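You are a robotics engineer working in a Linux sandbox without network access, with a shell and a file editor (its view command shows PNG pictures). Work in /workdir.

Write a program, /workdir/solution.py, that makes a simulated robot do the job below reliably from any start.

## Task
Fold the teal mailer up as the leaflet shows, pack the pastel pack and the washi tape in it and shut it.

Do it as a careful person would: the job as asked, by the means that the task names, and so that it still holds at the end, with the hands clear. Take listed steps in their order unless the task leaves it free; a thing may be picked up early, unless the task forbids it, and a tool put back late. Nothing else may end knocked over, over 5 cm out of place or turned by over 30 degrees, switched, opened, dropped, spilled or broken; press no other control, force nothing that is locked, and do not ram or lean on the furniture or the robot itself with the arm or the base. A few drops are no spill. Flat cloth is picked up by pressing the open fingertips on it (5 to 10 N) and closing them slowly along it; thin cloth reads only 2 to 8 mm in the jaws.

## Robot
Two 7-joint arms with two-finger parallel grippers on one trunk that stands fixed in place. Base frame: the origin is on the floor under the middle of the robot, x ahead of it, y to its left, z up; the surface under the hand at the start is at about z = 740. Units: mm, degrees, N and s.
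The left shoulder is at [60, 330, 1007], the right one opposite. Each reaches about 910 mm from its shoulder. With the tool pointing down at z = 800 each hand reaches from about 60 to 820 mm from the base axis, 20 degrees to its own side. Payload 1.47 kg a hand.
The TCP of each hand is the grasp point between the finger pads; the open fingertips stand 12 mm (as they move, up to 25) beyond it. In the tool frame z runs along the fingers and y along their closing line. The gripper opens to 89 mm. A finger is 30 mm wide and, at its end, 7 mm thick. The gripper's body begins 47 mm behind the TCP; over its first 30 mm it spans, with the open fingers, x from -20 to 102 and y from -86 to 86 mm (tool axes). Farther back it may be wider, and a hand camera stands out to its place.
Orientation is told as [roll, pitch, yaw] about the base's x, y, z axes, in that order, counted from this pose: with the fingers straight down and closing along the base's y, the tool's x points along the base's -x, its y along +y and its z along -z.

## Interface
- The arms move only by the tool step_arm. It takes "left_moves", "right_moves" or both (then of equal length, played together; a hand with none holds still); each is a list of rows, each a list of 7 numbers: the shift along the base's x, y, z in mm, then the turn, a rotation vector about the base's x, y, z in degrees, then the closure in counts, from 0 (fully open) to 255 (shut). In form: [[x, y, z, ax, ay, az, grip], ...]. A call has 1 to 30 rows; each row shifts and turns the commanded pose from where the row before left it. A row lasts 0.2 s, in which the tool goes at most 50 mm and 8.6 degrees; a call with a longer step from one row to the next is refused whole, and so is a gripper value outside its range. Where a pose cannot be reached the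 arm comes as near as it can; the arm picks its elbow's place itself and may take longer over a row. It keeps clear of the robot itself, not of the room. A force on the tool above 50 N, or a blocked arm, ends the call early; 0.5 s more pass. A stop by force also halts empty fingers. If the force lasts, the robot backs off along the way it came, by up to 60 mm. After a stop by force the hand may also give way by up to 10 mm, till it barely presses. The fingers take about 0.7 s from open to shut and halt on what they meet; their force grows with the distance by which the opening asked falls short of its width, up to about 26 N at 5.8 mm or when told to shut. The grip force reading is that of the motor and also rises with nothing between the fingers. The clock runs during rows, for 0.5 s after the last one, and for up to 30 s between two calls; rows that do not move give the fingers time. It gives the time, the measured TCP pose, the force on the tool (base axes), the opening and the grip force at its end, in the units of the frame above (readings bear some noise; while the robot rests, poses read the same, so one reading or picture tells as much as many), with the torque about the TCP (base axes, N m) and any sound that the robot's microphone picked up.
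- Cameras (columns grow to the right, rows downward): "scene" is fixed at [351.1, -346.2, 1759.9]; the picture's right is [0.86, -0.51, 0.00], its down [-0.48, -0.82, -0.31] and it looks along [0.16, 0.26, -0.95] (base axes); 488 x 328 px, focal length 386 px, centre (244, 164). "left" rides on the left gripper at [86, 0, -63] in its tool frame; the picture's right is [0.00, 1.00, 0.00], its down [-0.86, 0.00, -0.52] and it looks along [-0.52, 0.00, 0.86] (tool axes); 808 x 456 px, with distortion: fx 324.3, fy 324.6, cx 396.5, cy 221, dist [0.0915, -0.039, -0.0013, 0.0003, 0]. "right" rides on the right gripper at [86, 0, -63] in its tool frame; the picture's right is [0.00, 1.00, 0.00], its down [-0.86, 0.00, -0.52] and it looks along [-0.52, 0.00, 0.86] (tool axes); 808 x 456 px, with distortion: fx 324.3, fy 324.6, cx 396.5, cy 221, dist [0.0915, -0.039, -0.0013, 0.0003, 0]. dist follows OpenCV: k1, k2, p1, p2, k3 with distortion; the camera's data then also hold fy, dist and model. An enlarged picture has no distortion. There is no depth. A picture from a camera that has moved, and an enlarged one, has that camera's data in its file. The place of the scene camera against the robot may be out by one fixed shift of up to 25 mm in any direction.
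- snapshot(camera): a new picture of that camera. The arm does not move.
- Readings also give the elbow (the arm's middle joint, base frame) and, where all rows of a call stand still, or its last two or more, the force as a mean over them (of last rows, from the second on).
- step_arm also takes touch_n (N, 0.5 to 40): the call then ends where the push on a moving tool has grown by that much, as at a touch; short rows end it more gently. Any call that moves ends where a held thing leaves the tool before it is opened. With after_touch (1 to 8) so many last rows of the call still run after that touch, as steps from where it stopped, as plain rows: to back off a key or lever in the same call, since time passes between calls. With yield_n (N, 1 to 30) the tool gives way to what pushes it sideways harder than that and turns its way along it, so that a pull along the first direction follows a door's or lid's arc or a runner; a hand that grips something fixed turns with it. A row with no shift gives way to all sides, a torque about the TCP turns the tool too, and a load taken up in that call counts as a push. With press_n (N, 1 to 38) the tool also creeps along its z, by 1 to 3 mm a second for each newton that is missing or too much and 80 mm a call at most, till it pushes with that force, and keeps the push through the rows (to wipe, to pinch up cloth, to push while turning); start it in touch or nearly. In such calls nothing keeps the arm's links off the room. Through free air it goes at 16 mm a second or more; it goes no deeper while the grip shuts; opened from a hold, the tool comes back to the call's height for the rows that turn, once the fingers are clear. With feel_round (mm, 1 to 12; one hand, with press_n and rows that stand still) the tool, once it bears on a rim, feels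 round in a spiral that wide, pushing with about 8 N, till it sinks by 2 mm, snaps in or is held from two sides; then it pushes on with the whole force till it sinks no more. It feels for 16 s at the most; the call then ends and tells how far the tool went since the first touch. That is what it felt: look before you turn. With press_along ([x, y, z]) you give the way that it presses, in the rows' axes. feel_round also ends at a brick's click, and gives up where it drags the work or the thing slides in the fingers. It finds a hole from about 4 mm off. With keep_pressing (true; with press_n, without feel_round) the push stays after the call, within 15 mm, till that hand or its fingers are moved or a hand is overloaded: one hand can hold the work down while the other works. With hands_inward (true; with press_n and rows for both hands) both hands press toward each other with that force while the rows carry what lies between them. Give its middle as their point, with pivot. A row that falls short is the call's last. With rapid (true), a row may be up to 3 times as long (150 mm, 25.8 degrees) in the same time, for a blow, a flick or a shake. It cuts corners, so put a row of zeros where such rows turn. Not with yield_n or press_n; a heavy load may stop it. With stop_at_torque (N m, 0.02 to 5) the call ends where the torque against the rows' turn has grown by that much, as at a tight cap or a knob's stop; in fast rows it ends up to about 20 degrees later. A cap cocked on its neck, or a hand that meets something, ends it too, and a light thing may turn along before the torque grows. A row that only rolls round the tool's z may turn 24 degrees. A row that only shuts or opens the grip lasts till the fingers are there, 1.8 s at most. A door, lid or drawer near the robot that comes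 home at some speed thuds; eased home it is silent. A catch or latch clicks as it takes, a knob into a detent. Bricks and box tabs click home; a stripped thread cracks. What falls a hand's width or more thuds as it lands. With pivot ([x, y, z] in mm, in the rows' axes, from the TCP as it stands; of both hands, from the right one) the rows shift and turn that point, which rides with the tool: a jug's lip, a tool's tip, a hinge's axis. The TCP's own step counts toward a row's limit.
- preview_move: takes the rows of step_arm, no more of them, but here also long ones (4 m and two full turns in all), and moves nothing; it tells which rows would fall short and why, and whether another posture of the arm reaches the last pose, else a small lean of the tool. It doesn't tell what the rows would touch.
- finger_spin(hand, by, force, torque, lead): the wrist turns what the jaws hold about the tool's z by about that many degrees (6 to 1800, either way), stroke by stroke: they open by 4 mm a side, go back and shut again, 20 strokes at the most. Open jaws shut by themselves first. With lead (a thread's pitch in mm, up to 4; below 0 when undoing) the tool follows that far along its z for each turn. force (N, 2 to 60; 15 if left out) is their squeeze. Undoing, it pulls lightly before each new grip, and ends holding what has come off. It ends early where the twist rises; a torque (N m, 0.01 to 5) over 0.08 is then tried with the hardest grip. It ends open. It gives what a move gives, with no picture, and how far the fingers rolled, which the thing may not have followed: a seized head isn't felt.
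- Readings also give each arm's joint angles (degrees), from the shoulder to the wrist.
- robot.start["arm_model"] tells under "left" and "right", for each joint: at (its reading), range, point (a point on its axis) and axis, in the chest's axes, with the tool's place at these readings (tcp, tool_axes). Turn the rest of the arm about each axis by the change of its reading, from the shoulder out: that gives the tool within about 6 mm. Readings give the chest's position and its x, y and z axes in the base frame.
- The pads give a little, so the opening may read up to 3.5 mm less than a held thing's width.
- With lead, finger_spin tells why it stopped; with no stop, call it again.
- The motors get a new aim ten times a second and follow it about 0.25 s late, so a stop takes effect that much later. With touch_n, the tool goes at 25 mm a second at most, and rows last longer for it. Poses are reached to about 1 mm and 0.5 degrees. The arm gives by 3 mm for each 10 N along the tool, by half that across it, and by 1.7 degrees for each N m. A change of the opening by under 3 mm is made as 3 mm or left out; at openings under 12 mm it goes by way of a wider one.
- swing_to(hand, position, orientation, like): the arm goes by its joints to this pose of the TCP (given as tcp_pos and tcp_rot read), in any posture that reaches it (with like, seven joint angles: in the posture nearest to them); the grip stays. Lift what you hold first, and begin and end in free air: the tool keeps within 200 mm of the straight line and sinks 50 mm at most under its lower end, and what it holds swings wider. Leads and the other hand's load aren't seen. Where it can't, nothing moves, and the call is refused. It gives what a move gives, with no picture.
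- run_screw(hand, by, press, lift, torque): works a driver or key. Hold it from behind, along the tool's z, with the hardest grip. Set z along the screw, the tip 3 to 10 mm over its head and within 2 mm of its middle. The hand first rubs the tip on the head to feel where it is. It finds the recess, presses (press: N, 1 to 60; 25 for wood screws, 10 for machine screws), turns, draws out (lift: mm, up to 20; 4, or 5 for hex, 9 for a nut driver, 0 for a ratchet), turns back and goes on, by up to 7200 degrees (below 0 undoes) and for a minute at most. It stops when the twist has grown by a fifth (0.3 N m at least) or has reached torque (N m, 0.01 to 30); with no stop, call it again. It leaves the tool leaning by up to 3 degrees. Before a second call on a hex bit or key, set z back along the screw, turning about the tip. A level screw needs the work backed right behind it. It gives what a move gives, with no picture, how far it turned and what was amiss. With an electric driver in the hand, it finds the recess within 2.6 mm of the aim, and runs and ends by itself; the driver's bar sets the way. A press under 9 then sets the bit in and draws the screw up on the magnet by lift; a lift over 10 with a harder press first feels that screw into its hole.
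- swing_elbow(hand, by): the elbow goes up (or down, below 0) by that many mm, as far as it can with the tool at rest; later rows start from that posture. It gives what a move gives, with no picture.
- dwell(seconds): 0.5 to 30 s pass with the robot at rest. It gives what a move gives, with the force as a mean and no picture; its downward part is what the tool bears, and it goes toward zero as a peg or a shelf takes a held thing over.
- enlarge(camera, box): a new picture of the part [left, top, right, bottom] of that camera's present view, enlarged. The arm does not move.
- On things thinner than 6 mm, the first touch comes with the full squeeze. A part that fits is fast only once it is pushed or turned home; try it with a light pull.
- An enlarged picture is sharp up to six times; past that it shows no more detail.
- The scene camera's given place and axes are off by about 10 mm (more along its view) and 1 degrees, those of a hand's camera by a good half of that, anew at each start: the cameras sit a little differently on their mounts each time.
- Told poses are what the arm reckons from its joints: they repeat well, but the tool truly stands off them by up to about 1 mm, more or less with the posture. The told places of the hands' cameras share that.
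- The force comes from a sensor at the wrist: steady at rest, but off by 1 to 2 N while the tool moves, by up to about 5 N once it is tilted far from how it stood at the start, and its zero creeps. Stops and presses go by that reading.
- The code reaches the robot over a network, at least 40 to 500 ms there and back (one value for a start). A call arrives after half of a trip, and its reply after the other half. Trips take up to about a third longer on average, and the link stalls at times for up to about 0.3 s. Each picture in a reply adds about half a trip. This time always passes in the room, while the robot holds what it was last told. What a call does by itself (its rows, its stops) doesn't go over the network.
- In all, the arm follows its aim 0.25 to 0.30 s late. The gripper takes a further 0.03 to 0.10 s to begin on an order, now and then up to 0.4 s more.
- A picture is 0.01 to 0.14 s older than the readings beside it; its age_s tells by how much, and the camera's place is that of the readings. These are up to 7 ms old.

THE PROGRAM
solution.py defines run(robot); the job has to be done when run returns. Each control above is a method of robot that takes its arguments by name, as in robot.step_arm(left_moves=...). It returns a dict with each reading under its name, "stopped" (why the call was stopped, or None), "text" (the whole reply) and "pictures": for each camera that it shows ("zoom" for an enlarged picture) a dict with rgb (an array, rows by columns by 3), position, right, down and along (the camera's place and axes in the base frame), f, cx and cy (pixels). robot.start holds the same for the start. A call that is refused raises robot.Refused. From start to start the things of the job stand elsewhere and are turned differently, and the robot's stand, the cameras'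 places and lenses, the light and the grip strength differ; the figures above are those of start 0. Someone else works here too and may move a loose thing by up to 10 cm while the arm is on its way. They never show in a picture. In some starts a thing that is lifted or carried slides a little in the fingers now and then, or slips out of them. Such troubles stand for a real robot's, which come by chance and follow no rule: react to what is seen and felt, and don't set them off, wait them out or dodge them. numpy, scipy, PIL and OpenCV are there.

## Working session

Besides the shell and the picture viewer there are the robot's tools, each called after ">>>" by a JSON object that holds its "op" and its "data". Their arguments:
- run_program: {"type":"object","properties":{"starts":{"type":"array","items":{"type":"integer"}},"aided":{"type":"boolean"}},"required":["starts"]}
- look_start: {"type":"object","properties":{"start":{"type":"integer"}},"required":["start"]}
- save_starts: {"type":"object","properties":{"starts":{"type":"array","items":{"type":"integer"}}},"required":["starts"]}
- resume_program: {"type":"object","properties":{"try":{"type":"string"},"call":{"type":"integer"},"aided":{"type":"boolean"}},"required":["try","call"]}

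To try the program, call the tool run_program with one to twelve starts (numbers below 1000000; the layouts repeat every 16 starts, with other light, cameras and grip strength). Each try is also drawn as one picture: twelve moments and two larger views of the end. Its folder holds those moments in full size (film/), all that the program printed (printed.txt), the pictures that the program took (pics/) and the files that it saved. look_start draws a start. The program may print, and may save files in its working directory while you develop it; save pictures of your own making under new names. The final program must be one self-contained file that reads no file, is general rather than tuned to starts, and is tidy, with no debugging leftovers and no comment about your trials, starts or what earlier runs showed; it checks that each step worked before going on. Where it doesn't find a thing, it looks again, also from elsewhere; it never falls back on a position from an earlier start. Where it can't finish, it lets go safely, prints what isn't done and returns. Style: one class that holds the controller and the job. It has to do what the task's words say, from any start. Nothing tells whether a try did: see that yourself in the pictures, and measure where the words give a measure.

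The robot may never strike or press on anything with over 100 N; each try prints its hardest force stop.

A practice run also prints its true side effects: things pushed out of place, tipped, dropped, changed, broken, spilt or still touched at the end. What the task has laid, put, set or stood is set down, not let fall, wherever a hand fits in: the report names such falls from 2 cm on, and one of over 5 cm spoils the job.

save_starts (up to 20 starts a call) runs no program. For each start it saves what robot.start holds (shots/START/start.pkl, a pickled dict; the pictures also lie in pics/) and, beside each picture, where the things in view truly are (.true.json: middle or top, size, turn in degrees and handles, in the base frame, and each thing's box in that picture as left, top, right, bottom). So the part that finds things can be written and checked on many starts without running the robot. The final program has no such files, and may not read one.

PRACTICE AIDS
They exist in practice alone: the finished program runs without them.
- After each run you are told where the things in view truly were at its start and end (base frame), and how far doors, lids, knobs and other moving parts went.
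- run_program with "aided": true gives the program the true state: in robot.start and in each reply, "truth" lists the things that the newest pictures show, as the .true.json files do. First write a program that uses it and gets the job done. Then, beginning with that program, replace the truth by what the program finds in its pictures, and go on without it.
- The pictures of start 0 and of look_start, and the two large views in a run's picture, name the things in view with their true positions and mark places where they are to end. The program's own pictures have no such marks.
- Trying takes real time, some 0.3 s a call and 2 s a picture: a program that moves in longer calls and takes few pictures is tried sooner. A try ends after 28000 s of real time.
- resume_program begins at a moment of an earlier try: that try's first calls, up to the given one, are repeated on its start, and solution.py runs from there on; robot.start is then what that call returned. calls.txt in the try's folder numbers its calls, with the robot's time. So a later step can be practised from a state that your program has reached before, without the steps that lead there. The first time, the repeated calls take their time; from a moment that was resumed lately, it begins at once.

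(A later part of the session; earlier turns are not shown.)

>>> {"op": "run_program", "data": {"starts": [1000,1001,1002,1003,1004,1005,1006,1007]}}

```text
start 1000: the program ran to its end; ended at 658 s after 263 calls; force stops 0; side effects: none; picture: runs/074_start1000/film.png
truly, at the start (base frame, mm): teal mailer middle [581.0, -122.0, 741.0], turned 50.0 degrees; pastel pack middle [481.0, 243.0, 749.0], turned 53.0 degrees; teal mailer inside top [578.0, -120.0, 743.0], turned 50.0 degrees; washi tape middle [487.0, -418.0, 749.0], turned -66.0 degrees; teal mailer tuck flap middle [372.0, 51.0, 741.0], turned to -0.0 degrees (shut 90.0, open 0.0); teal mailer left inner wall middle [455.0, -276.0, 741.0], turned to 0.0 degrees (shut 90.0, open 0.0); teal mailer left wall top middle [476.0, -250.0, 741.0], turned to 0.0 degrees (shut 90.0, open 0.0); teal mailer left back ear middle [433.0, -158.0, 741.0], turned to 0.0 degrees (shut 90.0, open 0.0); teal mailer lid middle [439.0, -5.0, 741.0], turned to 0.0 degrees (shut 90.0, open 0.0); teal mailer left outer wall middle [499.0, -223.0, 741.0], turned to 0.0 degrees (shut 90.0, open 0.0); teal mailer right lid wing middle [509.0, 81.0, 741.0], turned to 0.0 degrees (shut 90.0, open 0.0); teal mailer left lid wing middle [368.0, -89.0, 741.0], turned to 0.0 degrees (shut 90.0, open 0.0); teal mailer left front ear middle [574.0, -275.0, 741.0], turned to -0.0 degrees (shut 90.0, open 0.0); teal mailer back wall middle [510.0, -63.0, 741.0], turned to -0.0 degrees (shut 90.0, open 0.0); teal mailer right back ear middle [589.0, 30.0, 741.0], turned to 0.0 degrees (shut 90.0, open 0.0); teal mailer front wall middle [653.0, -182.0, 741.0], turned to 0.0 degrees (shut 90.0, open 0.0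)
truly, at the end (base frame, mm): teal mailer middle [481.0, -44.0, 741.0], turned -91.0 degrees; pastel pack middle [485.0, 8.0, 752.0], turned -91.0 degrees; teal mailer inside top [485.0, -44.0, 743.0], turned -91.0 degrees; washi tape middle [470.0, -60.0, 752.0], turned -38.0 degrees; teal mailer left wall top middle [482.0, 52.0, 804.0], turned to 91.8 degrees (shut 90.0, open 0.0); teal mailer left lid wing middle [482.0, 44.0, 779.0], turned to 89.0 degrees (shut 90.0, open 0.0); teal mailer left outer wall middle [482.0, 55.0, 773.0], turned to 89.6 degrees (shut 90.0, open 0.0); teal mailer left inner wall middle [482.0, 48.0, 773.0], turned to 87.6 degrees (shut 90.0, open 0.0); teal mailer right wall top middle [480.0, -139.0, 804.0], turned to 91.0 degrees (shut 90.0, open 0.0); teal mailer front wall middle [419.0, -43.0, 773.0], turned to 89.4 degrees (shut 90.0, open 0.0); teal mailer tuck flap middle [422.0, -43.0, 772.0], turned to 88.3 degrees (shut 90.0, open 0.0); teal mailer lid middle [481.0, -44.0, 802.0], turned to 91.3 degrees (shut 90.0, open 0.0); teal mailer right outer wall middle [479.0, -142.0, 773.0], turned to 89.6 degrees (shut 90.0, open 0.0); teal mailer right lid wing middle [480.0, -130.0, 779.0], turned to 91.7 degrees (shut 90.0, open 0.0); teal mailer right inner wall middle [480.0, -135.0, 773.0], turned to 88.3 degrees (shut 90.0, open 0.0); teal mailer back wall middle [542.0, -44.0, 773.0], turned to 90.9 degrees (shut 90.0, open 0.0)
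truly, parts that move: teal mailer tuck flap turns from 90 (shut) to 0 (open) degrees: -0 at the start, -0 to 132.6 on the way, 88.3 at the end; teal mailer left inner wall turns from 90 (shut) to 0 (open) degrees: 0 at the start, 0 to 109.1 on the way, 87.6 at the end; teal mailer left wall top turns from 90 (shut) to 0 (open) degrees: 0 at the start, 0 to 99.6 on the way, 91.8 at the end; teal mailer left back ear turns from 90 (shut) to 0 (open) degrees: 0 at the start, 0 to 151.5 on the way, 89.6 at the end; teal mailer lid turns from 90 (shut) to 0 (open) degrees: 0 at the start, -3.6 to 91.3 on the way, 91.3 at the end; teal mailer left outer wall turns from 90 (shut) to 0 (open) degrees: 0 at the start, -2.7 to 90.6 on the way, 89.6 at the end; teal mailer right lid wing turns from 90 (shut) to 0 (open) degrees: 0 at the start, 0 to 158.9 on the way, 91.7 at the end; teal mailer left lid wing turns from 90 (shut) to 0 (open) degrees: 0 at the start, -0.6 to 151.5 on the way, 89 at the end
The mailer is folded, packed and shut.

start 1001: the program ran to its end; ended at 690 s after 284 calls; force stops 0; side effects: none; picture: runs/074_start1001/film.png
truly, at the start (base frame, mm): teal mailer middle [586.0, -42.0, 741.0], turned 48.0 degrees; pastel pack middle [504.0, 323.0, 749.0], turned -48.0 degrees; teal mailer inside top [583.0, -39.0, 743.0], turned 48.0 degrees; washi tape middle [511.0, -305.0, 749.0], turned -73.0 degrees; teal mailer left inner wall middle [453.0, -191.0, 741.0], turned to 0.0 degrees (shut 90.0, open 0.0); teal mailer left front ear middle [573.0, -194.0, 741.0], turned to -0.0 degrees (shut 90.0, open 0.0); teal mailer left wall top middle [476.0, -165.0, 741.0], turned to 0.0 degrees (shut 90.0, open 0.0);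 teal mailer left outer wall middle [499.0, -139.0, 741.0], turned to 0.0 degrees (shut 90.0, open 0.0); teal mailer tuck flap middle [382.0, 139.0, 741.0], turned to -0.0 degrees (shut 90.0, open 0.0); teal mailer right lid wing middle [520.0, 164.0, 741.0], turned to 0.0 degrees (shut 90.0, open 0.0); teal mailer lid middle [448.0, 81.0, 741.0], turned to 0.0 degrees (shut 90.0, open 0.0); teal mailer left back ear middle [436.0, -72.0, 741.0], turned to 0.0 degrees (shut 90.0, open 0.0); teal mailer front wall middle [655.0, -103.0, 741.0], turned to 0.0 degrees (shut 90.0, open 0.0); teal mailer right back ear middle [598.0, 111.0, 741.0], turned to 0.0 degrees (shut 90.0, open 0.0); teal mailer back wall middle [516.0, 20.0, 741.0], turned to -0.0 degrees (shut 90.0, open 0.0); teal mailer left lid wing middle [374.0, -1.0, 741.0], turned to 0.0 degrees (shut 90.0, open 0.0)
truly, at the end (base frame, mm): teal mailer middle [471.0, -43.0, 741.0], turned -89.0 degrees; pastel pack middle [470.0, 9.0, 752.0], turned -88.0 degrees; teal mailer inside top [475.0, -42.0, 743.0], turned -89.0 degrees; washi tape middle [456.0, -61.0, 752.0], turned -43.0 degrees; teal mailer left wall top middle [470.0, 53.0, 805.0], turned to 87.3 degrees (shut 90.0, open 0.0); teal mailer left lid wing middle [471.0, 45.0, 779.0], turned to 89.1 degrees (shut 90.0, open 0.0); teal mailer left outer wall middle [470.0, 56.0, 773.0], turned to 89.6 degrees (shut 90.0, open 0.0); teal mailer left inner wall middle [470.0, 49.0, 774.0], turned to 92.0 degrees (shut 90.0, open 0.0); teal mailer right wall top middle [473.0, -138.0, 805.0], turned to 89.8 degrees (shut 90.0, open 0.0); teal mailer front wall middle [410.0, -44.0, 773.0], turned to 89.4 degrees (shut 90.0, open 0.0); teal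 mailer tuck flap middle [413.0, -43.0, 772.0], turned to 88.1 degrees (shut 90.0, open 0.0); teal mailer lid middle [472.0, -43.0, 802.0], turned to 91.5 degrees (shut 90.0, open 0.0); teal mailer right outer wall middle [473.0, -141.0, 773.0], turned to 89.6 degrees (shut 90.0, open 0.0); teal mailer right lid wing middle [473.0, -130.0, 779.0], turned to 89.4 degrees (shut 90.0, open 0.0); teal mailer right inner wall middle [473.0, -134.0, 774.0], turned to 89.5 degrees (shut 90.0, open 0.0); teal mailer back wall middle [532.0, -42.0, 773.0], turned to 90.7 degrees (shut 90.0, open 0.0)
truly, parts that move: teal mailer left inner wall turns from 90 (shut) to 0 (open) degrees: 0 at the start, 0 to 108.7 on the way, 92 at the end; teal mailer left front ear turns from 90 (shut) to 0 (open) degrees: -0 at the start, -0 to 151.4 on the way, 89.5 at the end; teal mailer left wall top turns from 90 (shut) to 0 (open) degrees: 0 at the start, 0 to 99.6 on the way, 87.3 at the end; teal mailer left outer wall turns from 90 (shut) to 0 (open) degrees: 0 at the start, -1.6 to 90.5 on the way, 89.6 at the end; teal mailer tuck flap turns from 90 (shut) to 0 (open) degrees: -0 at the start, -0 to 132.5 on the way, 88.1 at the end; teal mailer right lid wing turns from 90 (shut) to 0 (open) degrees: 0 at the start, 0 to 155.1 on the way, 89.4 at the end; teal mailer lid turns from 90 (shut) to 0 (open) degrees: 0 at the start, -3.4 to 91.5 on the way, 91.5 at the end; teal mailer left back ear turns from 90 (shut) to 0 (open) degrees: 0 at the start, 0 to 151.6 on the way, 89.6 at the end
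The mailer is folded, packed and shut.

start 1002: the program ran to its end; ended at 634 s after 246 calls; force stops 0; side effects: none; picture: runs/074_start1002/film.png
truly, at the start (base frame, mm): teal mailer middle [541.0, 97.0, 741.0], turned -48.0 degrees; pastel pack middle [514.0, 382.0, 749.0], turned -24.0 degrees; teal mailer inside top [544.0, 100.0, 743.0], turned -48.0 degrees; washi tape middle [545.0, -253.0, 749.0], turned -111.0 degrees; teal mailer left lid wing middle [604.0, 304.0, 741.0], turned to 0.0 degrees (shut 90.0, open 0.0); teal mailer left back ear middle [527.0, 250.0, 741.0], turned to 0.0 degrees (shut 90.0, open 0.0); teal mailer right front ear middle [555.0, -55.0, 741.0], turned to -0.0 degrees (shut 90.0, open 0.0); teal mailer front wall middle [472.0, 35.0, 741.0], turned to 0.0 degrees (shut 90.0, open 0.0); teal mailer lid middle [677.0, 221.0, 741.0], turned to 0.0 degrees (shut 90.0, open 0.0); teal mailer left wall top middle [430.0, 220.0, 741.0], turned to 0.0 degrees (shut 90.0, open 0.0); teal mailer left inner wall middle [407.0, 245.0, 741.0], turned to 0.0 degrees (shut 90.0, open 0.0); teal mailer left outer wall middle [453.0, 194.0, 741.0], turned to 0.0 degrees (shut 90.0, open 0.0); teal mailer back wall middle [610.0, 160.0, 741.0], turned to -0.0 degrees (shut 90.0, open 0.0); teal mailer tuck flap middle [743.0, 280.0, 741.0], turned to -0.0 degrees (shut 90.0, open 0.0); teal mailer right outer wall middle [628.0, 1.0, 741.0], turned to 0.0 degrees (shut 90.0, open 0.0); teal mailer right wall top middle [651.0, -25.0, 741.0], turned to 0.0 degrees (shut 90.0, open 0.0)
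truly, at the end (base frame, mm): teal mailer middle [481.0, -44.0, 741.0], turned -90.0 degrees; pastel pack middle [482.0, 8.0, 752.0], turned -90.0 degrees; teal mailer inside top [485.0, -44.0, 743.0], turned -90.0 degrees; washi tape middle [470.0, -61.0, 752.0], turned -81.0 degrees; teal mailer left wall top middle [481.0, 51.0, 805.0], turned to 86.7 degrees (shut 90.0, open 0.0); teal mailer left lid wing middle [482.0, 43.0, 779.0], turned to 89.1 degrees (shut 90.0, open 0.0); teal mailer left outer wall middle [481.0, 55.0, 773.0], turned to 89.6 degrees (shut 90.0, open 0.0); teal mailer left inner wall middle [481.0, 47.0, 774.0], turned to 92.6 degrees (shut 90.0, open 0.0); teal mailer right wall top middle [480.0, -139.0, 805.0], turned to 89.1 degrees (shut 90.0, open 0.0); teal mailer front wall middle [419.0, -44.0, 773.0], turned to 89.3 degrees (shut 90.0, open 0.0); teal mailer tuck flap middle [422.0, -44.0, 772.0], turned to 88.1 degrees (shut 90.0, open 0.0); teal mailer lid middle [481.0, -44.0, 802.0], turned to 91.5 degrees (shut 90.0, open 0.0); teal mailer right outer wall middle [480.0, -143.0, 773.0], turned to 89.6 degrees (shut 90.0, open 0.0); teal mailer right lid wing middle [481.0, -130.0, 779.0], turned to 92.7 degrees (shut 90.0, open 0.0); teal mailer right inner wall middle [480.0, -135.0, 774.0], turned to 90.2 degrees (shut 90.0, open 0.0); teal mailer back wall middle [542.0, -45.0, 773.0], turned to 90.7 degrees (shut 90.0, open 0.0)
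truly, parts that move: teal mailer left lid wing turns from 90 (shut) to 0 (open) degrees: 0 at the start, -0.4 to 151.6 on the way, 89.1 at the end; teal mailer left back ear turns from 90 (shut) to 0 (open) degrees: 0 at the start, 0 to 146.8 on the way, 89.6 at the end; teal mailer right front ear turns from 90 (shut) to 0 (open) degrees: -0 at the start, -0 to 151.5 on the way, 89.5 at the end; teal mailer front wall turns from 90 (shut) to 0 (open) degrees: 0 at the start, -29.8 to 120.8 on the way, 89.3 at the end; teal mailer lid turns from 90 (shut) to 0 (open) degrees: 0 at the start, -3 to 91.5 on the way, 91.5 at the end; teal mailer left wall top turns from 90 (shut) to 0 (open) degrees: 0 at the start, 0 to 99.5 on the way, 86.7 at the end; teal mailer left inner wall turns from 90 (shut) to 0 (open) degrees: 0 at the start, 0 to 110 on the way, 92.6 at the end; teal mailer left outer wall turns from 90 (shut) to 0 (open) degrees: 0 at the start, -2.7 to 90.6 on the way, 89.6 at the end
The mailer is folded, packed and shut.

start 1003: the program ran to its end; ended at 643 s after 262 calls; force stops 0; side effects: none; picture: runs/074_start1003/film.png
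truly, at the start (base frame, mm): teal mailer middle [552.0, 21.0, 741.0], turned -25.0 degrees; pastel pack middle [525.0, 309.0, 749.0], turned 105.0 degrees; teal mailer inside top [553.0, 25.0, 743.0], turned -25.0 degrees; washi tape middle [569.0, -293.0, 749.0], turned -125.0 degrees; teal mailer left back ear middle [480.0, 156.0, 741.0], turned to 0.0 degrees (shut 90.0, open 0.0); teal mailer left wall top middle [402.0, 92.0, 741.0], turned to 0.0 degrees (shut 90.0, open 0.0); teal mailer left outer wall middle [434.0, 77.0, 741.0], turned to 0.0 degrees (shut 90.0, open 0.0); teal mailer left inner wall middle [371.0, 106.0, 741.0], turned to 0.0 degrees (shut 90.0, open 0.0); teal mailer left lid wing middle [531.0, 236.0, 741.0], turned to 0.0 degrees (shut 90.0, open 0.0); teal mailer back wall middle [591.0, 106.0, 741.0], turned to -0.0 degrees (shut 90.0, open 0.0); teal mailer left front ear middle [402.0, -10.0, 741.0], turned to -0.0 degrees (shut 90.0, open 0.0); teal mailer lid middle [630.0, 188.0, 741.0], turned to 0.0 degrees (shut 90.0, open 0.0); teal mailer front wall middle [512.0, -63.0, 741.0], turned to 0.0 degrees (shut 90.0, open 0.0); teal mailer tuck flap middle [668.0, 268.0, 741.0], turned to -0.0 degrees (shut 90.0, open 0.0); teal mailer right front ear middle [623.0, -114.0, 741.0], turned to -0.0 degrees (shut 90.0, open 0.0); teal mailer right back ear middle [701.0, 52.0, 741.0], turned to 0.0 degrees (shut 90.0, open 0.0)
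truly, at the end (base frame, mm): teal mailer middle [481.0, -41.0, 741.0], turned -90.0 degrees; pastel pack middle [483.0, 10.0, 752.0], turned 90.0 degrees; teal mailer inside top [485.0, -41.0, 743.0], turned -90.0 degrees; washi tape middle [471.0, -58.0, 752.0], turned -97.0 degrees; teal mailer left wall top middle [481.0, 54.0, 804.0], turned to 92.3 degrees (shut 90.0, open 0.0); teal mailer left lid wing middle [482.0, 46.0, 779.0], turned to 89.0 degrees (shut 90.0, open 0.0); teal mailer left outer wall middle [481.0, 57.0, 773.0], turned to 89.6 degrees (shut 90.0, open 0.0); teal mailer left inner wall middle [481.0, 50.0, 773.0], turned to 87.1 degrees (shut 90.0, open 0.0); teal mailer right wall top middle [480.0, -136.0, 804.0], turned to 91.3 degrees (shut 90.0, open 0.0); teal mailer front wall middle [419.0, -41.0, 773.0], turned to 89.3 degrees (shut 90.0, open 0.0); teal mailer tuck flap middle [422.0, -41.0, 772.0], turned to 88.2 degrees (shut 90.0, open 0.0); teal mailer lid middle [481.0, -41.0, 802.0], turned to 91.4 degrees (shut 90.0, open 0.0); teal mailer right outer wall middle [480.0, -140.0, 773.0], turned to 89.6 degrees (shut 90.0, open 0.0); teal mailer right lid wing middle [481.0, -127.0, 779.0], turned to 91.9 degrees (shut 90.0, open 0.0); teal mailer right inner wall middle [480.0, -132.0, 773.0], turned to 88.0 degrees (shut 90.0, open 0.0); teal mailer back wall middle [542.0, -42.0, 773.0], turned to 90.8 degrees (shut 90.0, open 0.0)
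truly, parts that move: teal mailer left back ear turns from 90 (shut) to 0 (open) degrees: 0 at the start, 0 to 151.6 on the way, 89.6 at the end; teal mailer left wall top turns from 90 (shut) to 0 (open) degrees: 0 at the start, 0 to 99.6 on the way, 92.3 at the end; teal mailer left outer wall turns from 90 (shut) to 0 (open) degrees: 0 at the start, -1.3 to 90.5 on the way, 89.6 at the end; teal mailer left inner wall turns from 90 (shut) to 0 (open) degrees: 0 at the start, 0 to 109.2 on the way, 87.1 at the end; teal mailer left lid wing turns from 90 (shut) to 0 (open) degrees: 0 at the start, -0.3 to 152.5 on the way, 89 at the end; teal mailer back wall turns from 90 (shut) to 0 (open) degrees: -0 at the start, -0 to 130.2 on the way, 90.8 at the end; teal mailer left front ear turns from 90 (shut) to 0 (open) degrees: -0 at the start, -0 to 154.9 on the way, 89.5 at the end; teal mailer lid turns from 90 (shut) to 0 (open) degrees: 0 at the start, -4.2 to 91.4 on the way, 91.4 at the end
The mailer is folded, packed and shut.

start 1004: the program ran to its end; ended at 566 s after 234 calls; force stops 0; side effects: none; picture: runs/074_start1004/film.png
truly, at the start (base frame, mm): teal mailer middle [499.0, -70.0, 741.0], turned -113.0 degrees; pastel pack middle [458.0, 292.0, 749.0], turned 122.0 degrees; teal mailer inside top [502.0, -71.0, 743.0], turned -113.0 degrees; washi tape middle [463.0, -376.0, 749.0], turned -82.0 degrees; teal mailer right outer wall middle [449.0, -190.0, 741.0], turned to 0.0 degrees (shut 90.0, open 0.0); teal mailer right wall top middle [435.0, -222.0, 741.0], turned to 0.0 degrees (shut 90.0, open 0.0); teal mailer right inner wall middle [422.0, -254.0, 741.0], turned to 0.0 degrees (shut 90.0, open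 0.0); teal mailer right front ear middle [367.0, -148.0, 741.0], turned to -0.0 degrees (shut 90.0, open 0.0); teal mailer left front ear middle [461.0, 78.0, 741.0], turned to -0.0 degrees (shut 90.0, open 0.0); teal mailer right back ear middle [536.0, -218.0, 741.0], turned to 0.0 degrees (shut 90.0, open 0.0); teal mailer left wall top middle [562.0, 82.0, 741.0], turned to 0.0 degrees (shut 90.0, open 0.0); teal mailer left inner wall middle [575.0, 114.0, 741.0], turned to 0.0 degrees (shut 90.0, open 0.0); teal mailer front wall middle [413.0, -34.0, 741.0], turned to 0.0 degrees (shut 90.0, open 0.0); teal mailer left outer wall middle [549.0, 50.0, 741.0], turned to 0.0 degrees (shut 90.0, open 0.0); teal mailer back wall middle [585.0, -106.0, 741.0], turned to -0.0 degrees (shut 90.0, open 0.0); teal mailer right lid wing middle [627.0, -243.0, 741.0], turned to 0.0 degrees (shut 90.0, open 0.0)
truly, at the end (base frame, mm): teal mailer middle [479.0, -42.0, 741.0], turned -90.0 degrees; pastel pack middle [484.0, 9.0, 752.0], turned 90.0 degrees; teal mailer inside top [483.0, -42.0, 743.0], turned -90.0 degrees; washi tape middle [469.0, -60.0, 752.0], turned -51.0 degrees; teal mailer left wall top middle [478.0, 53.0, 805.0], turned to 90.4 degrees (shut 90.0, open 0.0); teal mailer left lid wing middle [479.0, 46.0, 779.0], turned to 89.1 degrees (shut 90.0, open 0.0); teal mailer left outer wall middle [478.0, 57.0, 773.0], turned to 89.6 degrees (shut 90.0, open 0.0); teal mailer left inner wall middle [478.0, 50.0, 773.0], turned to 89.0 degrees (shut 90.0, open 0.0); teal mailer right wall top middle [479.0, -137.0, 804.0], turned to 91.6 degrees (shut 90.0, open 0.0); teal mailer front wall middle [417.0, -42.0, 773.0], turned to 89.3 degrees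 (shut 90.0, open 0.0); teal mailer tuck flap middle [420.0, -42.0, 772.0], turned to 88.2 degrees (shut 90.0, open 0.0); teal mailer lid middle [480.0, -42.0, 802.0], turned to 91.4 degrees (shut 90.0, open 0.0); teal mailer right outer wall middle [479.0, -140.0, 773.0], turned to 89.6 degrees (shut 90.0, open 0.0); teal mailer right lid wing middle [480.0, -128.0, 779.0], turned to 91.5 degrees (shut 90.0, open 0.0); teal mailer right inner wall middle [479.0, -133.0, 773.0], turned to 87.7 degrees (shut 90.0, open 0.0); teal mailer back wall middle [540.0, -42.0, 773.0], turned to 90.8 degrees (shut 90.0, open 0.0)
truly, parts that move: teal mailer right outer wall turns from 90 (shut) to 0 (open) degrees: 0 at the start, -0.5 to 90.6 on the way, 89.6 at the end; teal mailer right wall top turns from 90 (shut) to 0 (open) degrees: 0 at the start, 0 to 97.8 on the way, 91.6 at the end; teal mailer right inner wall turns from 90 (shut) to 0 (open) degrees: 0 at the start, 0 to 109.7 on the way, 87.7 at the end; teal mailer right front ear turns from 90 (shut) to 0 (open) degrees: -0 at the start, -0 to 156 on the way, 89.5 at the end; teal mailer left front ear turns from 90 (shut) to 0 (open) degrees: -0 at the start, -0 to 155.5 on the way, 89.5 at the end; teal mailer right back ear turns from 90 (shut) to 0 (open) degrees: 0 at the start, 0 to 148.5 on the way, 89.6 at the end; teal mailer left wall top turns from 90 (shut) to 0 (open) degrees: 0 at the start, 0 to 99.6 on the way, 90.4 at the end; teal mailer left inner wall turns from 90 (shut) to 0 (open) degrees: 0 at the start, 0 to 110.4 on the way, 89 at the end
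The mailer is folded, packed and shut.

start 1005: the program ran to its end; ended at 673 s after 266 calls; force stops 0; side effects: none; picture: runs/074_start1005/film.png
truly, at the start (base frame, mm): teal mailer middle [629.0, 188.0, 741.0], turned 157.0 degrees; pastel pack middle [502.0, 441.0, 749.0], turned 43.0 degrees; teal mailer inside top [628.0, 184.0, 743.0], turned 157.0 degrees; washi tape middle [518.0, -233.0, 749.0], turned -112.0 degrees; teal mailer right inner wall middle [446.0, 266.0, 741.0], turned to 0.0 degrees (shut 90.0, open 0.0); teal mailer right wall top middle [477.0, 252.0, 741.0], turned to 0.0 degrees (shut 90.0, open 0.0); teal mailer right front ear middle [552.0, 320.0, 741.0], turned to -0.0 degrees (shut 90.0, open 0.0); teal mailer right outer wall middle [510.0, 239.0, 741.0], turned to 0.0 degrees (shut 90.0, open 0.0); teal mailer tuck flap middle [523.0, -63.0, 741.0], turned to -0.0 degrees (shut 90.0, open 0.0); teal mailer right lid wing middle [455.0, 60.0, 741.0], turned to 0.0 degrees (shut 90.0, open 0.0); teal mailer right back ear middle [481.0, 151.0, 741.0], turned to 0.0 degrees (shut 90.0, open 0.0); teal mailer lid middle [557.0, 18.0, 741.0], turned to 0.0 degrees (shut 90.0, open 0.0); teal mailer front wall middle [665.0, 273.0, 741.0], turned to 0.0 degrees (shut 90.0, open 0.0); teal mailer left lid wing middle [658.0, -26.0, 741.0], turned to 0.0 degrees (shut 90.0, open 0.0); teal mailer back wall middle [593.0, 102.0, 741.0], turned to -0.0 degrees (shut 90.0, open 0.0)
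truly, at the end (base frame, mm): teal mailer middle [480.0, -42.0, 741.0], turned -90.0 degrees; pastel pack middle [482.0, 11.0, 752.0], turned -90.0 degrees; teal mailer inside top [484.0, -42.0, 743.0], turned -90.0 degrees; washi tape middle [469.0, -61.0, 752.0], turned -81.0 degrees; teal mailer left wall top middle [480.0, 53.0, 804.0], turned to 91.1 degrees (shut 90.0, open 0.0); teal mailer left lid wing middle [481.0, 46.0, 779.0], turned to 89.0 degrees (shut 90.0, open 0.0); teal mailer left outer wall middle [480.0, 57.0, 773.0], turned to 89.6 degrees (shut 90.0, open 0.0); teal mailer left inner wall middle [480.0, 50.0, 773.0], turned to 88.2 degrees (shut 90.0, open 0.0); teal mailer right wall top middle [479.0, -137.0, 805.0], turned to 86.1 degrees (shut 90.0, open 0.0); teal mailer front wall middle [418.0, -42.0, 773.0], turned to 89.4 degrees (shut 90.0, open 0.0); teal mailer tuck flap middle [421.0, -42.0, 772.0], turned to 88.1 degrees (shut 90.0, open 0.0); teal mailer lid middle [480.0, -42.0, 802.0], turned to 91.5 degrees (shut 90.0, open 0.0); teal mailer right outer wall middle [479.0, -140.0, 773.0], turned to 89.6 degrees (shut 90.0, open 0.0); teal mailer right lid wing middle [480.0, -128.0, 779.0], turned to 91.3 degrees (shut 90.0, open 0.0); teal mailer right inner wall middle [479.0, -133.0, 774.0], turned to 93.2 degrees (shut 90.0, open 0.0); teal mailer back wall middle [541.0, -42.0, 773.0], turned to 90.7 degrees (shut 90.0, open 0.0)
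truly, parts that move: teal mailer right inner wall turns from 90 (shut) to 0 (open) degrees: 0 at the start, 0 to 111.2 on the way, 93.2 at the end; teal mailer right wall top turns from 90 (shut) to 0 (open) degrees: 0 at the start, 0 to 94.3 on the way, 86.1 at the end; teal mailer right front ear turns from 90 (shut) to 0 (open) degrees: -0 at the start, -0 to 151.7 on the way, 89.5 at the end; teal mailer right outer wall turns from 90 (shut) to 0 (open) degrees: 0 at the start, -1 to 90.5 on the way, 89.6 at the end; teal mailer tuck flap turns from 90 (shut) to 0 (open) degrees: -0 at the start, -0 to 132.6 on the way, 88.1 at the end; teal mailer right lid wing turns from 90 (shut) to 0 (open) degrees: 0 at the start, 0 to 158.3 on the way, 91.3 at the end; teal mailer right back ear turns from 90 (shut) to 0 (open) degrees: 0 at the start, 0 to 151.8 on the way, 89.6 at the end; teal mailer lid turns from 90 (shut) to 0 (open) degrees: 0 at the start, -4.2 to 91.5 on the way, 91.5 at the end
The mailer is folded, packed and shut.

start 1006: the program ran to its end; ended at 548 s after 250 calls; force stops 0; side effects: none; picture: runs/074_start1006/film.png
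truly, at the start (base frame, mm): teal mailer middle [522.0, -58.0, 741.0], turned -70.0 degrees; pastel pack middle [588.0, 185.0, 749.0], turned -158.0 degrees; teal mailer inside top [525.0, -56.0, 743.0], turned -70.0 degrees; washi tape middle [518.0, -456.0, 749.0], turned -70.0 degrees; teal mailer left back ear middle [567.0, 88.0, 741.0], turned to 0.0 degrees (shut 90.0, open 0.0); teal mailer left lid wing middle [660.0, 108.0, 741.0], turned to 0.0 degrees (shut 90.0, open 0.0); teal mailer left inner wall middle [455.0, 130.0, 741.0], turned to 0.0 degrees (shut 90.0, open 0.0); teal mailer left wall top middle [467.0, 98.0, 741.0], turned to 0.0 degrees (shut 90.0, open 0.0); teal mailer left outer wall middle [478.0, 65.0, 741.0], turned to 0.0 degrees (shut 90.0, open 0.0); teal mailer back wall middle [609.0, -26.0, 741.0], turned to -0.0 degrees (shut 90.0, open 0.0); teal mailer lid middle [695.0, 4.0, 741.0], turned to 0.0 degrees (shut 90.0, open 0.0); teal mailer tuck flap middle [778.0, 33.0, 741.0], turned to -0.0 degrees (shut 90.0, open 0.0); teal mailer left front ear middle [394.0, 27.0, 741.0], turned to -0.0 degrees (shut 90.0, open 0.0); teal mailer right front ear middle [476.0, -204.0, 741.0], turned to -0.0 degrees (shut 90.0, open 0.0); teal mailer front wall middle [434.0, -89.0, 741.0], turned to 0.0 degrees (shut 90.0, open 0.0); teal mailer right lid wing middle [733.0, -100.0, 741.0], turned to 0.0 degrees (shut 90.0, open 0.0)
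truly, at the end (base frame, mm): teal mailer middle [477.0, -42.0, 741.0], turned -89.0 degrees; pastel pack middle [483.0, 9.0, 752.0], turned 90.0 degrees; teal mailer inside top [481.0, -42.0, 743.0], turned -89.0 degrees; washi tape middle [469.0, -61.0, 752.0], turned -41.0 degrees; teal mailer left wall top middle [476.0, 53.0, 805.0], turned to 88.8 degrees (shut 90.0, open 0.0); teal mailer left lid wing middle [477.0, 45.0, 779.0], turned to 89.1 degrees (shut 90.0, open 0.0); teal mailer left outer wall middle [476.0, 56.0, 773.0], turned to 89.6 degrees (shut 90.0, open 0.0); teal mailer left inner wall middle [476.0, 49.0, 774.0], turned to 90.6 degrees (shut 90.0, open 0.0); teal mailer right wall top middle [478.0, -137.0, 805.0], turned to 90.3 degrees (shut 90.0, open 0.0); teal mailer front wall middle [415.0, -43.0, 773.0], turned to 89.3 degrees (shut 90.0, open 0.0); teal mailer tuck flap middle [419.0, -43.0, 772.0], turned to 88.1 degrees (shut 90.0, open 0.0); teal mailer lid middle [478.0, -42.0, 802.0], turned to 91.5 degrees (shut 90.0, open 0.0); teal mailer right outer wall middle [478.0, -141.0, 773.0], turned to 89.6 degrees (shut 90.0, open 0.0); teal mailer right lid wing middle [479.0, -129.0, 779.0], turned to 90.2 degrees (shut 90.0, open 0.0); teal mailer right inner wall middle [478.0, -133.0, 773.0], turned to 89.1 degrees (shut 90.0, open 0.0); teal mailer back wall middle [538.0, -41.0, 773.0], turned to 90.7 degrees (shut 90.0, open 0.0)
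truly, parts that move: teal mailer left back ear turns from 90 (shut) to 0 (open) degrees: 0 at the start, 0 to 147.4 on the way, 89.5 at the end; teal mailer left lid wing turns from 90 (shut) to 0 (open) degrees: 0 at the start, -0.4 to 154.5 on the way, 89.1 at the end; teal mailer left inner wall turns from 90 (shut) to 0 (open) degrees: 0 at the start, 0 to 110.1 on the way, 90.6 at the end; teal mailer left wall top turns from 90 (shut) to 0 (open) degrees: 0 at the start, 0 to 99.6 on the way, 88.8 at the end; teal mailer left outer wall turns from 90 (shut) to 0 (open) degrees: 0 at the start, -2.4 to 90.6 on the way, 89.6 at the end; teal mailer back wall turns from 90 (shut) to 0 (open) degrees: -0 at the start, -0 to 129.2 on the way, 90.7 at the end; teal mailer lid turns from 90 (shut) to 0 (open) degrees: 0 at the start, -3.3 to 91.5 on the way, 91.5 at the end; teal mailer tuck flap turns from 90 (shut) to 0 (open) degrees: -0 at the start, -0 to 130.8 on the way, 88.1 at the end
The mailer is folded, packed and shut.

start 1007: the program ran to its end; ended at 622 s after 275 calls; force stops 0; side effects: none; picture: runs/074_start1007/film.png
truly, at the start (base frame, mm): teal mailer middle [588.0, 35.0, 741.0], turned 157.0 degrees; pastel pack middle [541.0, 246.0, 749.0], turned -2.0 degrees; teal mailer inside top [586.0, 31.0, 743.0], turned 157.0 degrees; washi tape middle [465.0, -354.0, 749.0], turned -114.0 degrees; teal mailer right lid wing middle [413.0, -92.0, 741.0], turned to 0.0 degrees (shut 90.0, open 0.0); teal mailer tuck flap middle [480.0, -215.0, 741.0], turned to -0.0 degrees (shut 90.0, open 0.0); teal mailer lid middle [515.0, -135.0, 741.0], turned to 0.0 degrees (shut 90.0, open 0.0); teal mailer right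 inner wall middle [405.0, 113.0, 741.0], turned to 0.0 degrees (shut 90.0, open 0.0); teal mailer right front ear middle [511.0, 167.0, 741.0], turned to -0.0 degrees (shut 90.0, open 0.0); teal mailer right wall top middle [436.0, 100.0, 741.0], turned to 0.0 degrees (shut 90.0, open 0.0); teal mailer right outer wall middle [468.0, 86.0, 741.0], turned to 0.0 degrees (shut 90.0, open 0.0); teal mailer right back ear middle [439.0, -1.0, 741.0], turned to 0.0 degrees (shut 90.0, open 0.0); teal mailer back wall middle [551.0, -51.0, 741.0], turned to -0.0 degrees (shut 90.0, open 0.0); teal mailer left lid wing middle [616.0, -179.0, 741.0], turned to 0.0 degrees (shut 90.0, open 0.0); teal mailer left back ear middle [664.0, -98.0, 741.0], turned to 0.0 degrees (shut 90.0, open 0.0); teal mailer front wall middle [624.0, 120.0, 741.0], turned to 0.0 degrees (shut 90.0, open 0.0)
truly, at the end (base frame, mm): teal mailer middle [481.0, -43.0, 741.0], turned -89.0 degrees; pastel pack middle [482.0, 11.0, 752.0], turned -89.0 degrees; teal mailer inside top [485.0, -43.0, 743.0], turned -89.0 degrees; washi tape middle [471.0, -62.0, 752.0], turned -82.0 degrees; teal mailer left wall top middle [480.0, 52.0, 805.0], turned to 87.5 degrees (shut 90.0, open 0.0); teal mailer left lid wing middle [481.0, 44.0, 779.0], turned to 89.1 degrees (shut 90.0, open 0.0); teal mailer left outer wall middle [480.0, 55.0, 773.0], turned to 89.6 degrees (shut 90.0, open 0.0); teal mailer left inner wall middle [480.0, 48.0, 774.0], turned to 91.8 degrees (shut 90.0, open 0.0); teal mailer right wall top middle [482.0, -139.0, 805.0], turned to 90.2 degrees (shut 90.0, open 0.0); teal mailer front wall middle [419.0, -44.0, 773.0], turned to 89.3 degrees (shut 90.0, open 0.0); teal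 mailer tuck flap middle [422.0, -44.0, 772.0], turned to 88.5 degrees (shut 90.0, open 0.0); teal mailer lid middle [482.0, -43.0, 802.0], turned to 91.1 degrees (shut 90.0, open 0.0); teal mailer right outer wall middle [482.0, -142.0, 773.0], turned to 89.6 degrees (shut 90.0, open 0.0); teal mailer right lid wing middle [482.0, -131.0, 779.0], turned to 89.2 degrees (shut 90.0, open 0.0); teal mailer right inner wall middle [482.0, -135.0, 773.0], turned to 89.1 degrees (shut 90.0, open 0.0); teal mailer back wall middle [542.0, -43.0, 773.0], turned to 91.1 degrees (shut 90.0, open 0.0)
truly, parts that move: teal mailer right lid wing turns from 90 (shut) to 0 (open) degrees: 0 at the start, 0 to 155.3 on the way, 89.2 at the end; teal mailer tuck flap turns from 90 (shut) to 0 (open) degrees: -0 at the start, -0 to 130.5 on the way, 88.5 at the end; teal mailer lid turns from 90 (shut) to 0 (open) degrees: 0 at the start, -2.5 to 91.1 on the way, 91.1 at the end; teal mailer right inner wall turns from 90 (shut) to 0 (open) degrees: 0 at the start, 0 to 109.3 on the way, 89.1 at the end; teal mailer right front ear turns from 90 (shut) to 0 (open) degrees: -0 at the start, -0 to 154.1 on the way, 89.5 at the end; teal mailer right wall top turns from 90 (shut) to 0 (open) degrees: 0 at the start, 0 to 99 on the way, 90.2 at the end; teal mailer right outer wall turns from 90 (shut) to 0 (open) degrees: 0 at the start, -0.2 to 90.5 on the way, 89.6 at the end; teal mailer right back ear turns from 90 (shut) to 0 (open) degrees: 0 at the start, 0 to 150.7 on the way, 89.6 at the end
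The mailer is folded, packed and shut.
```

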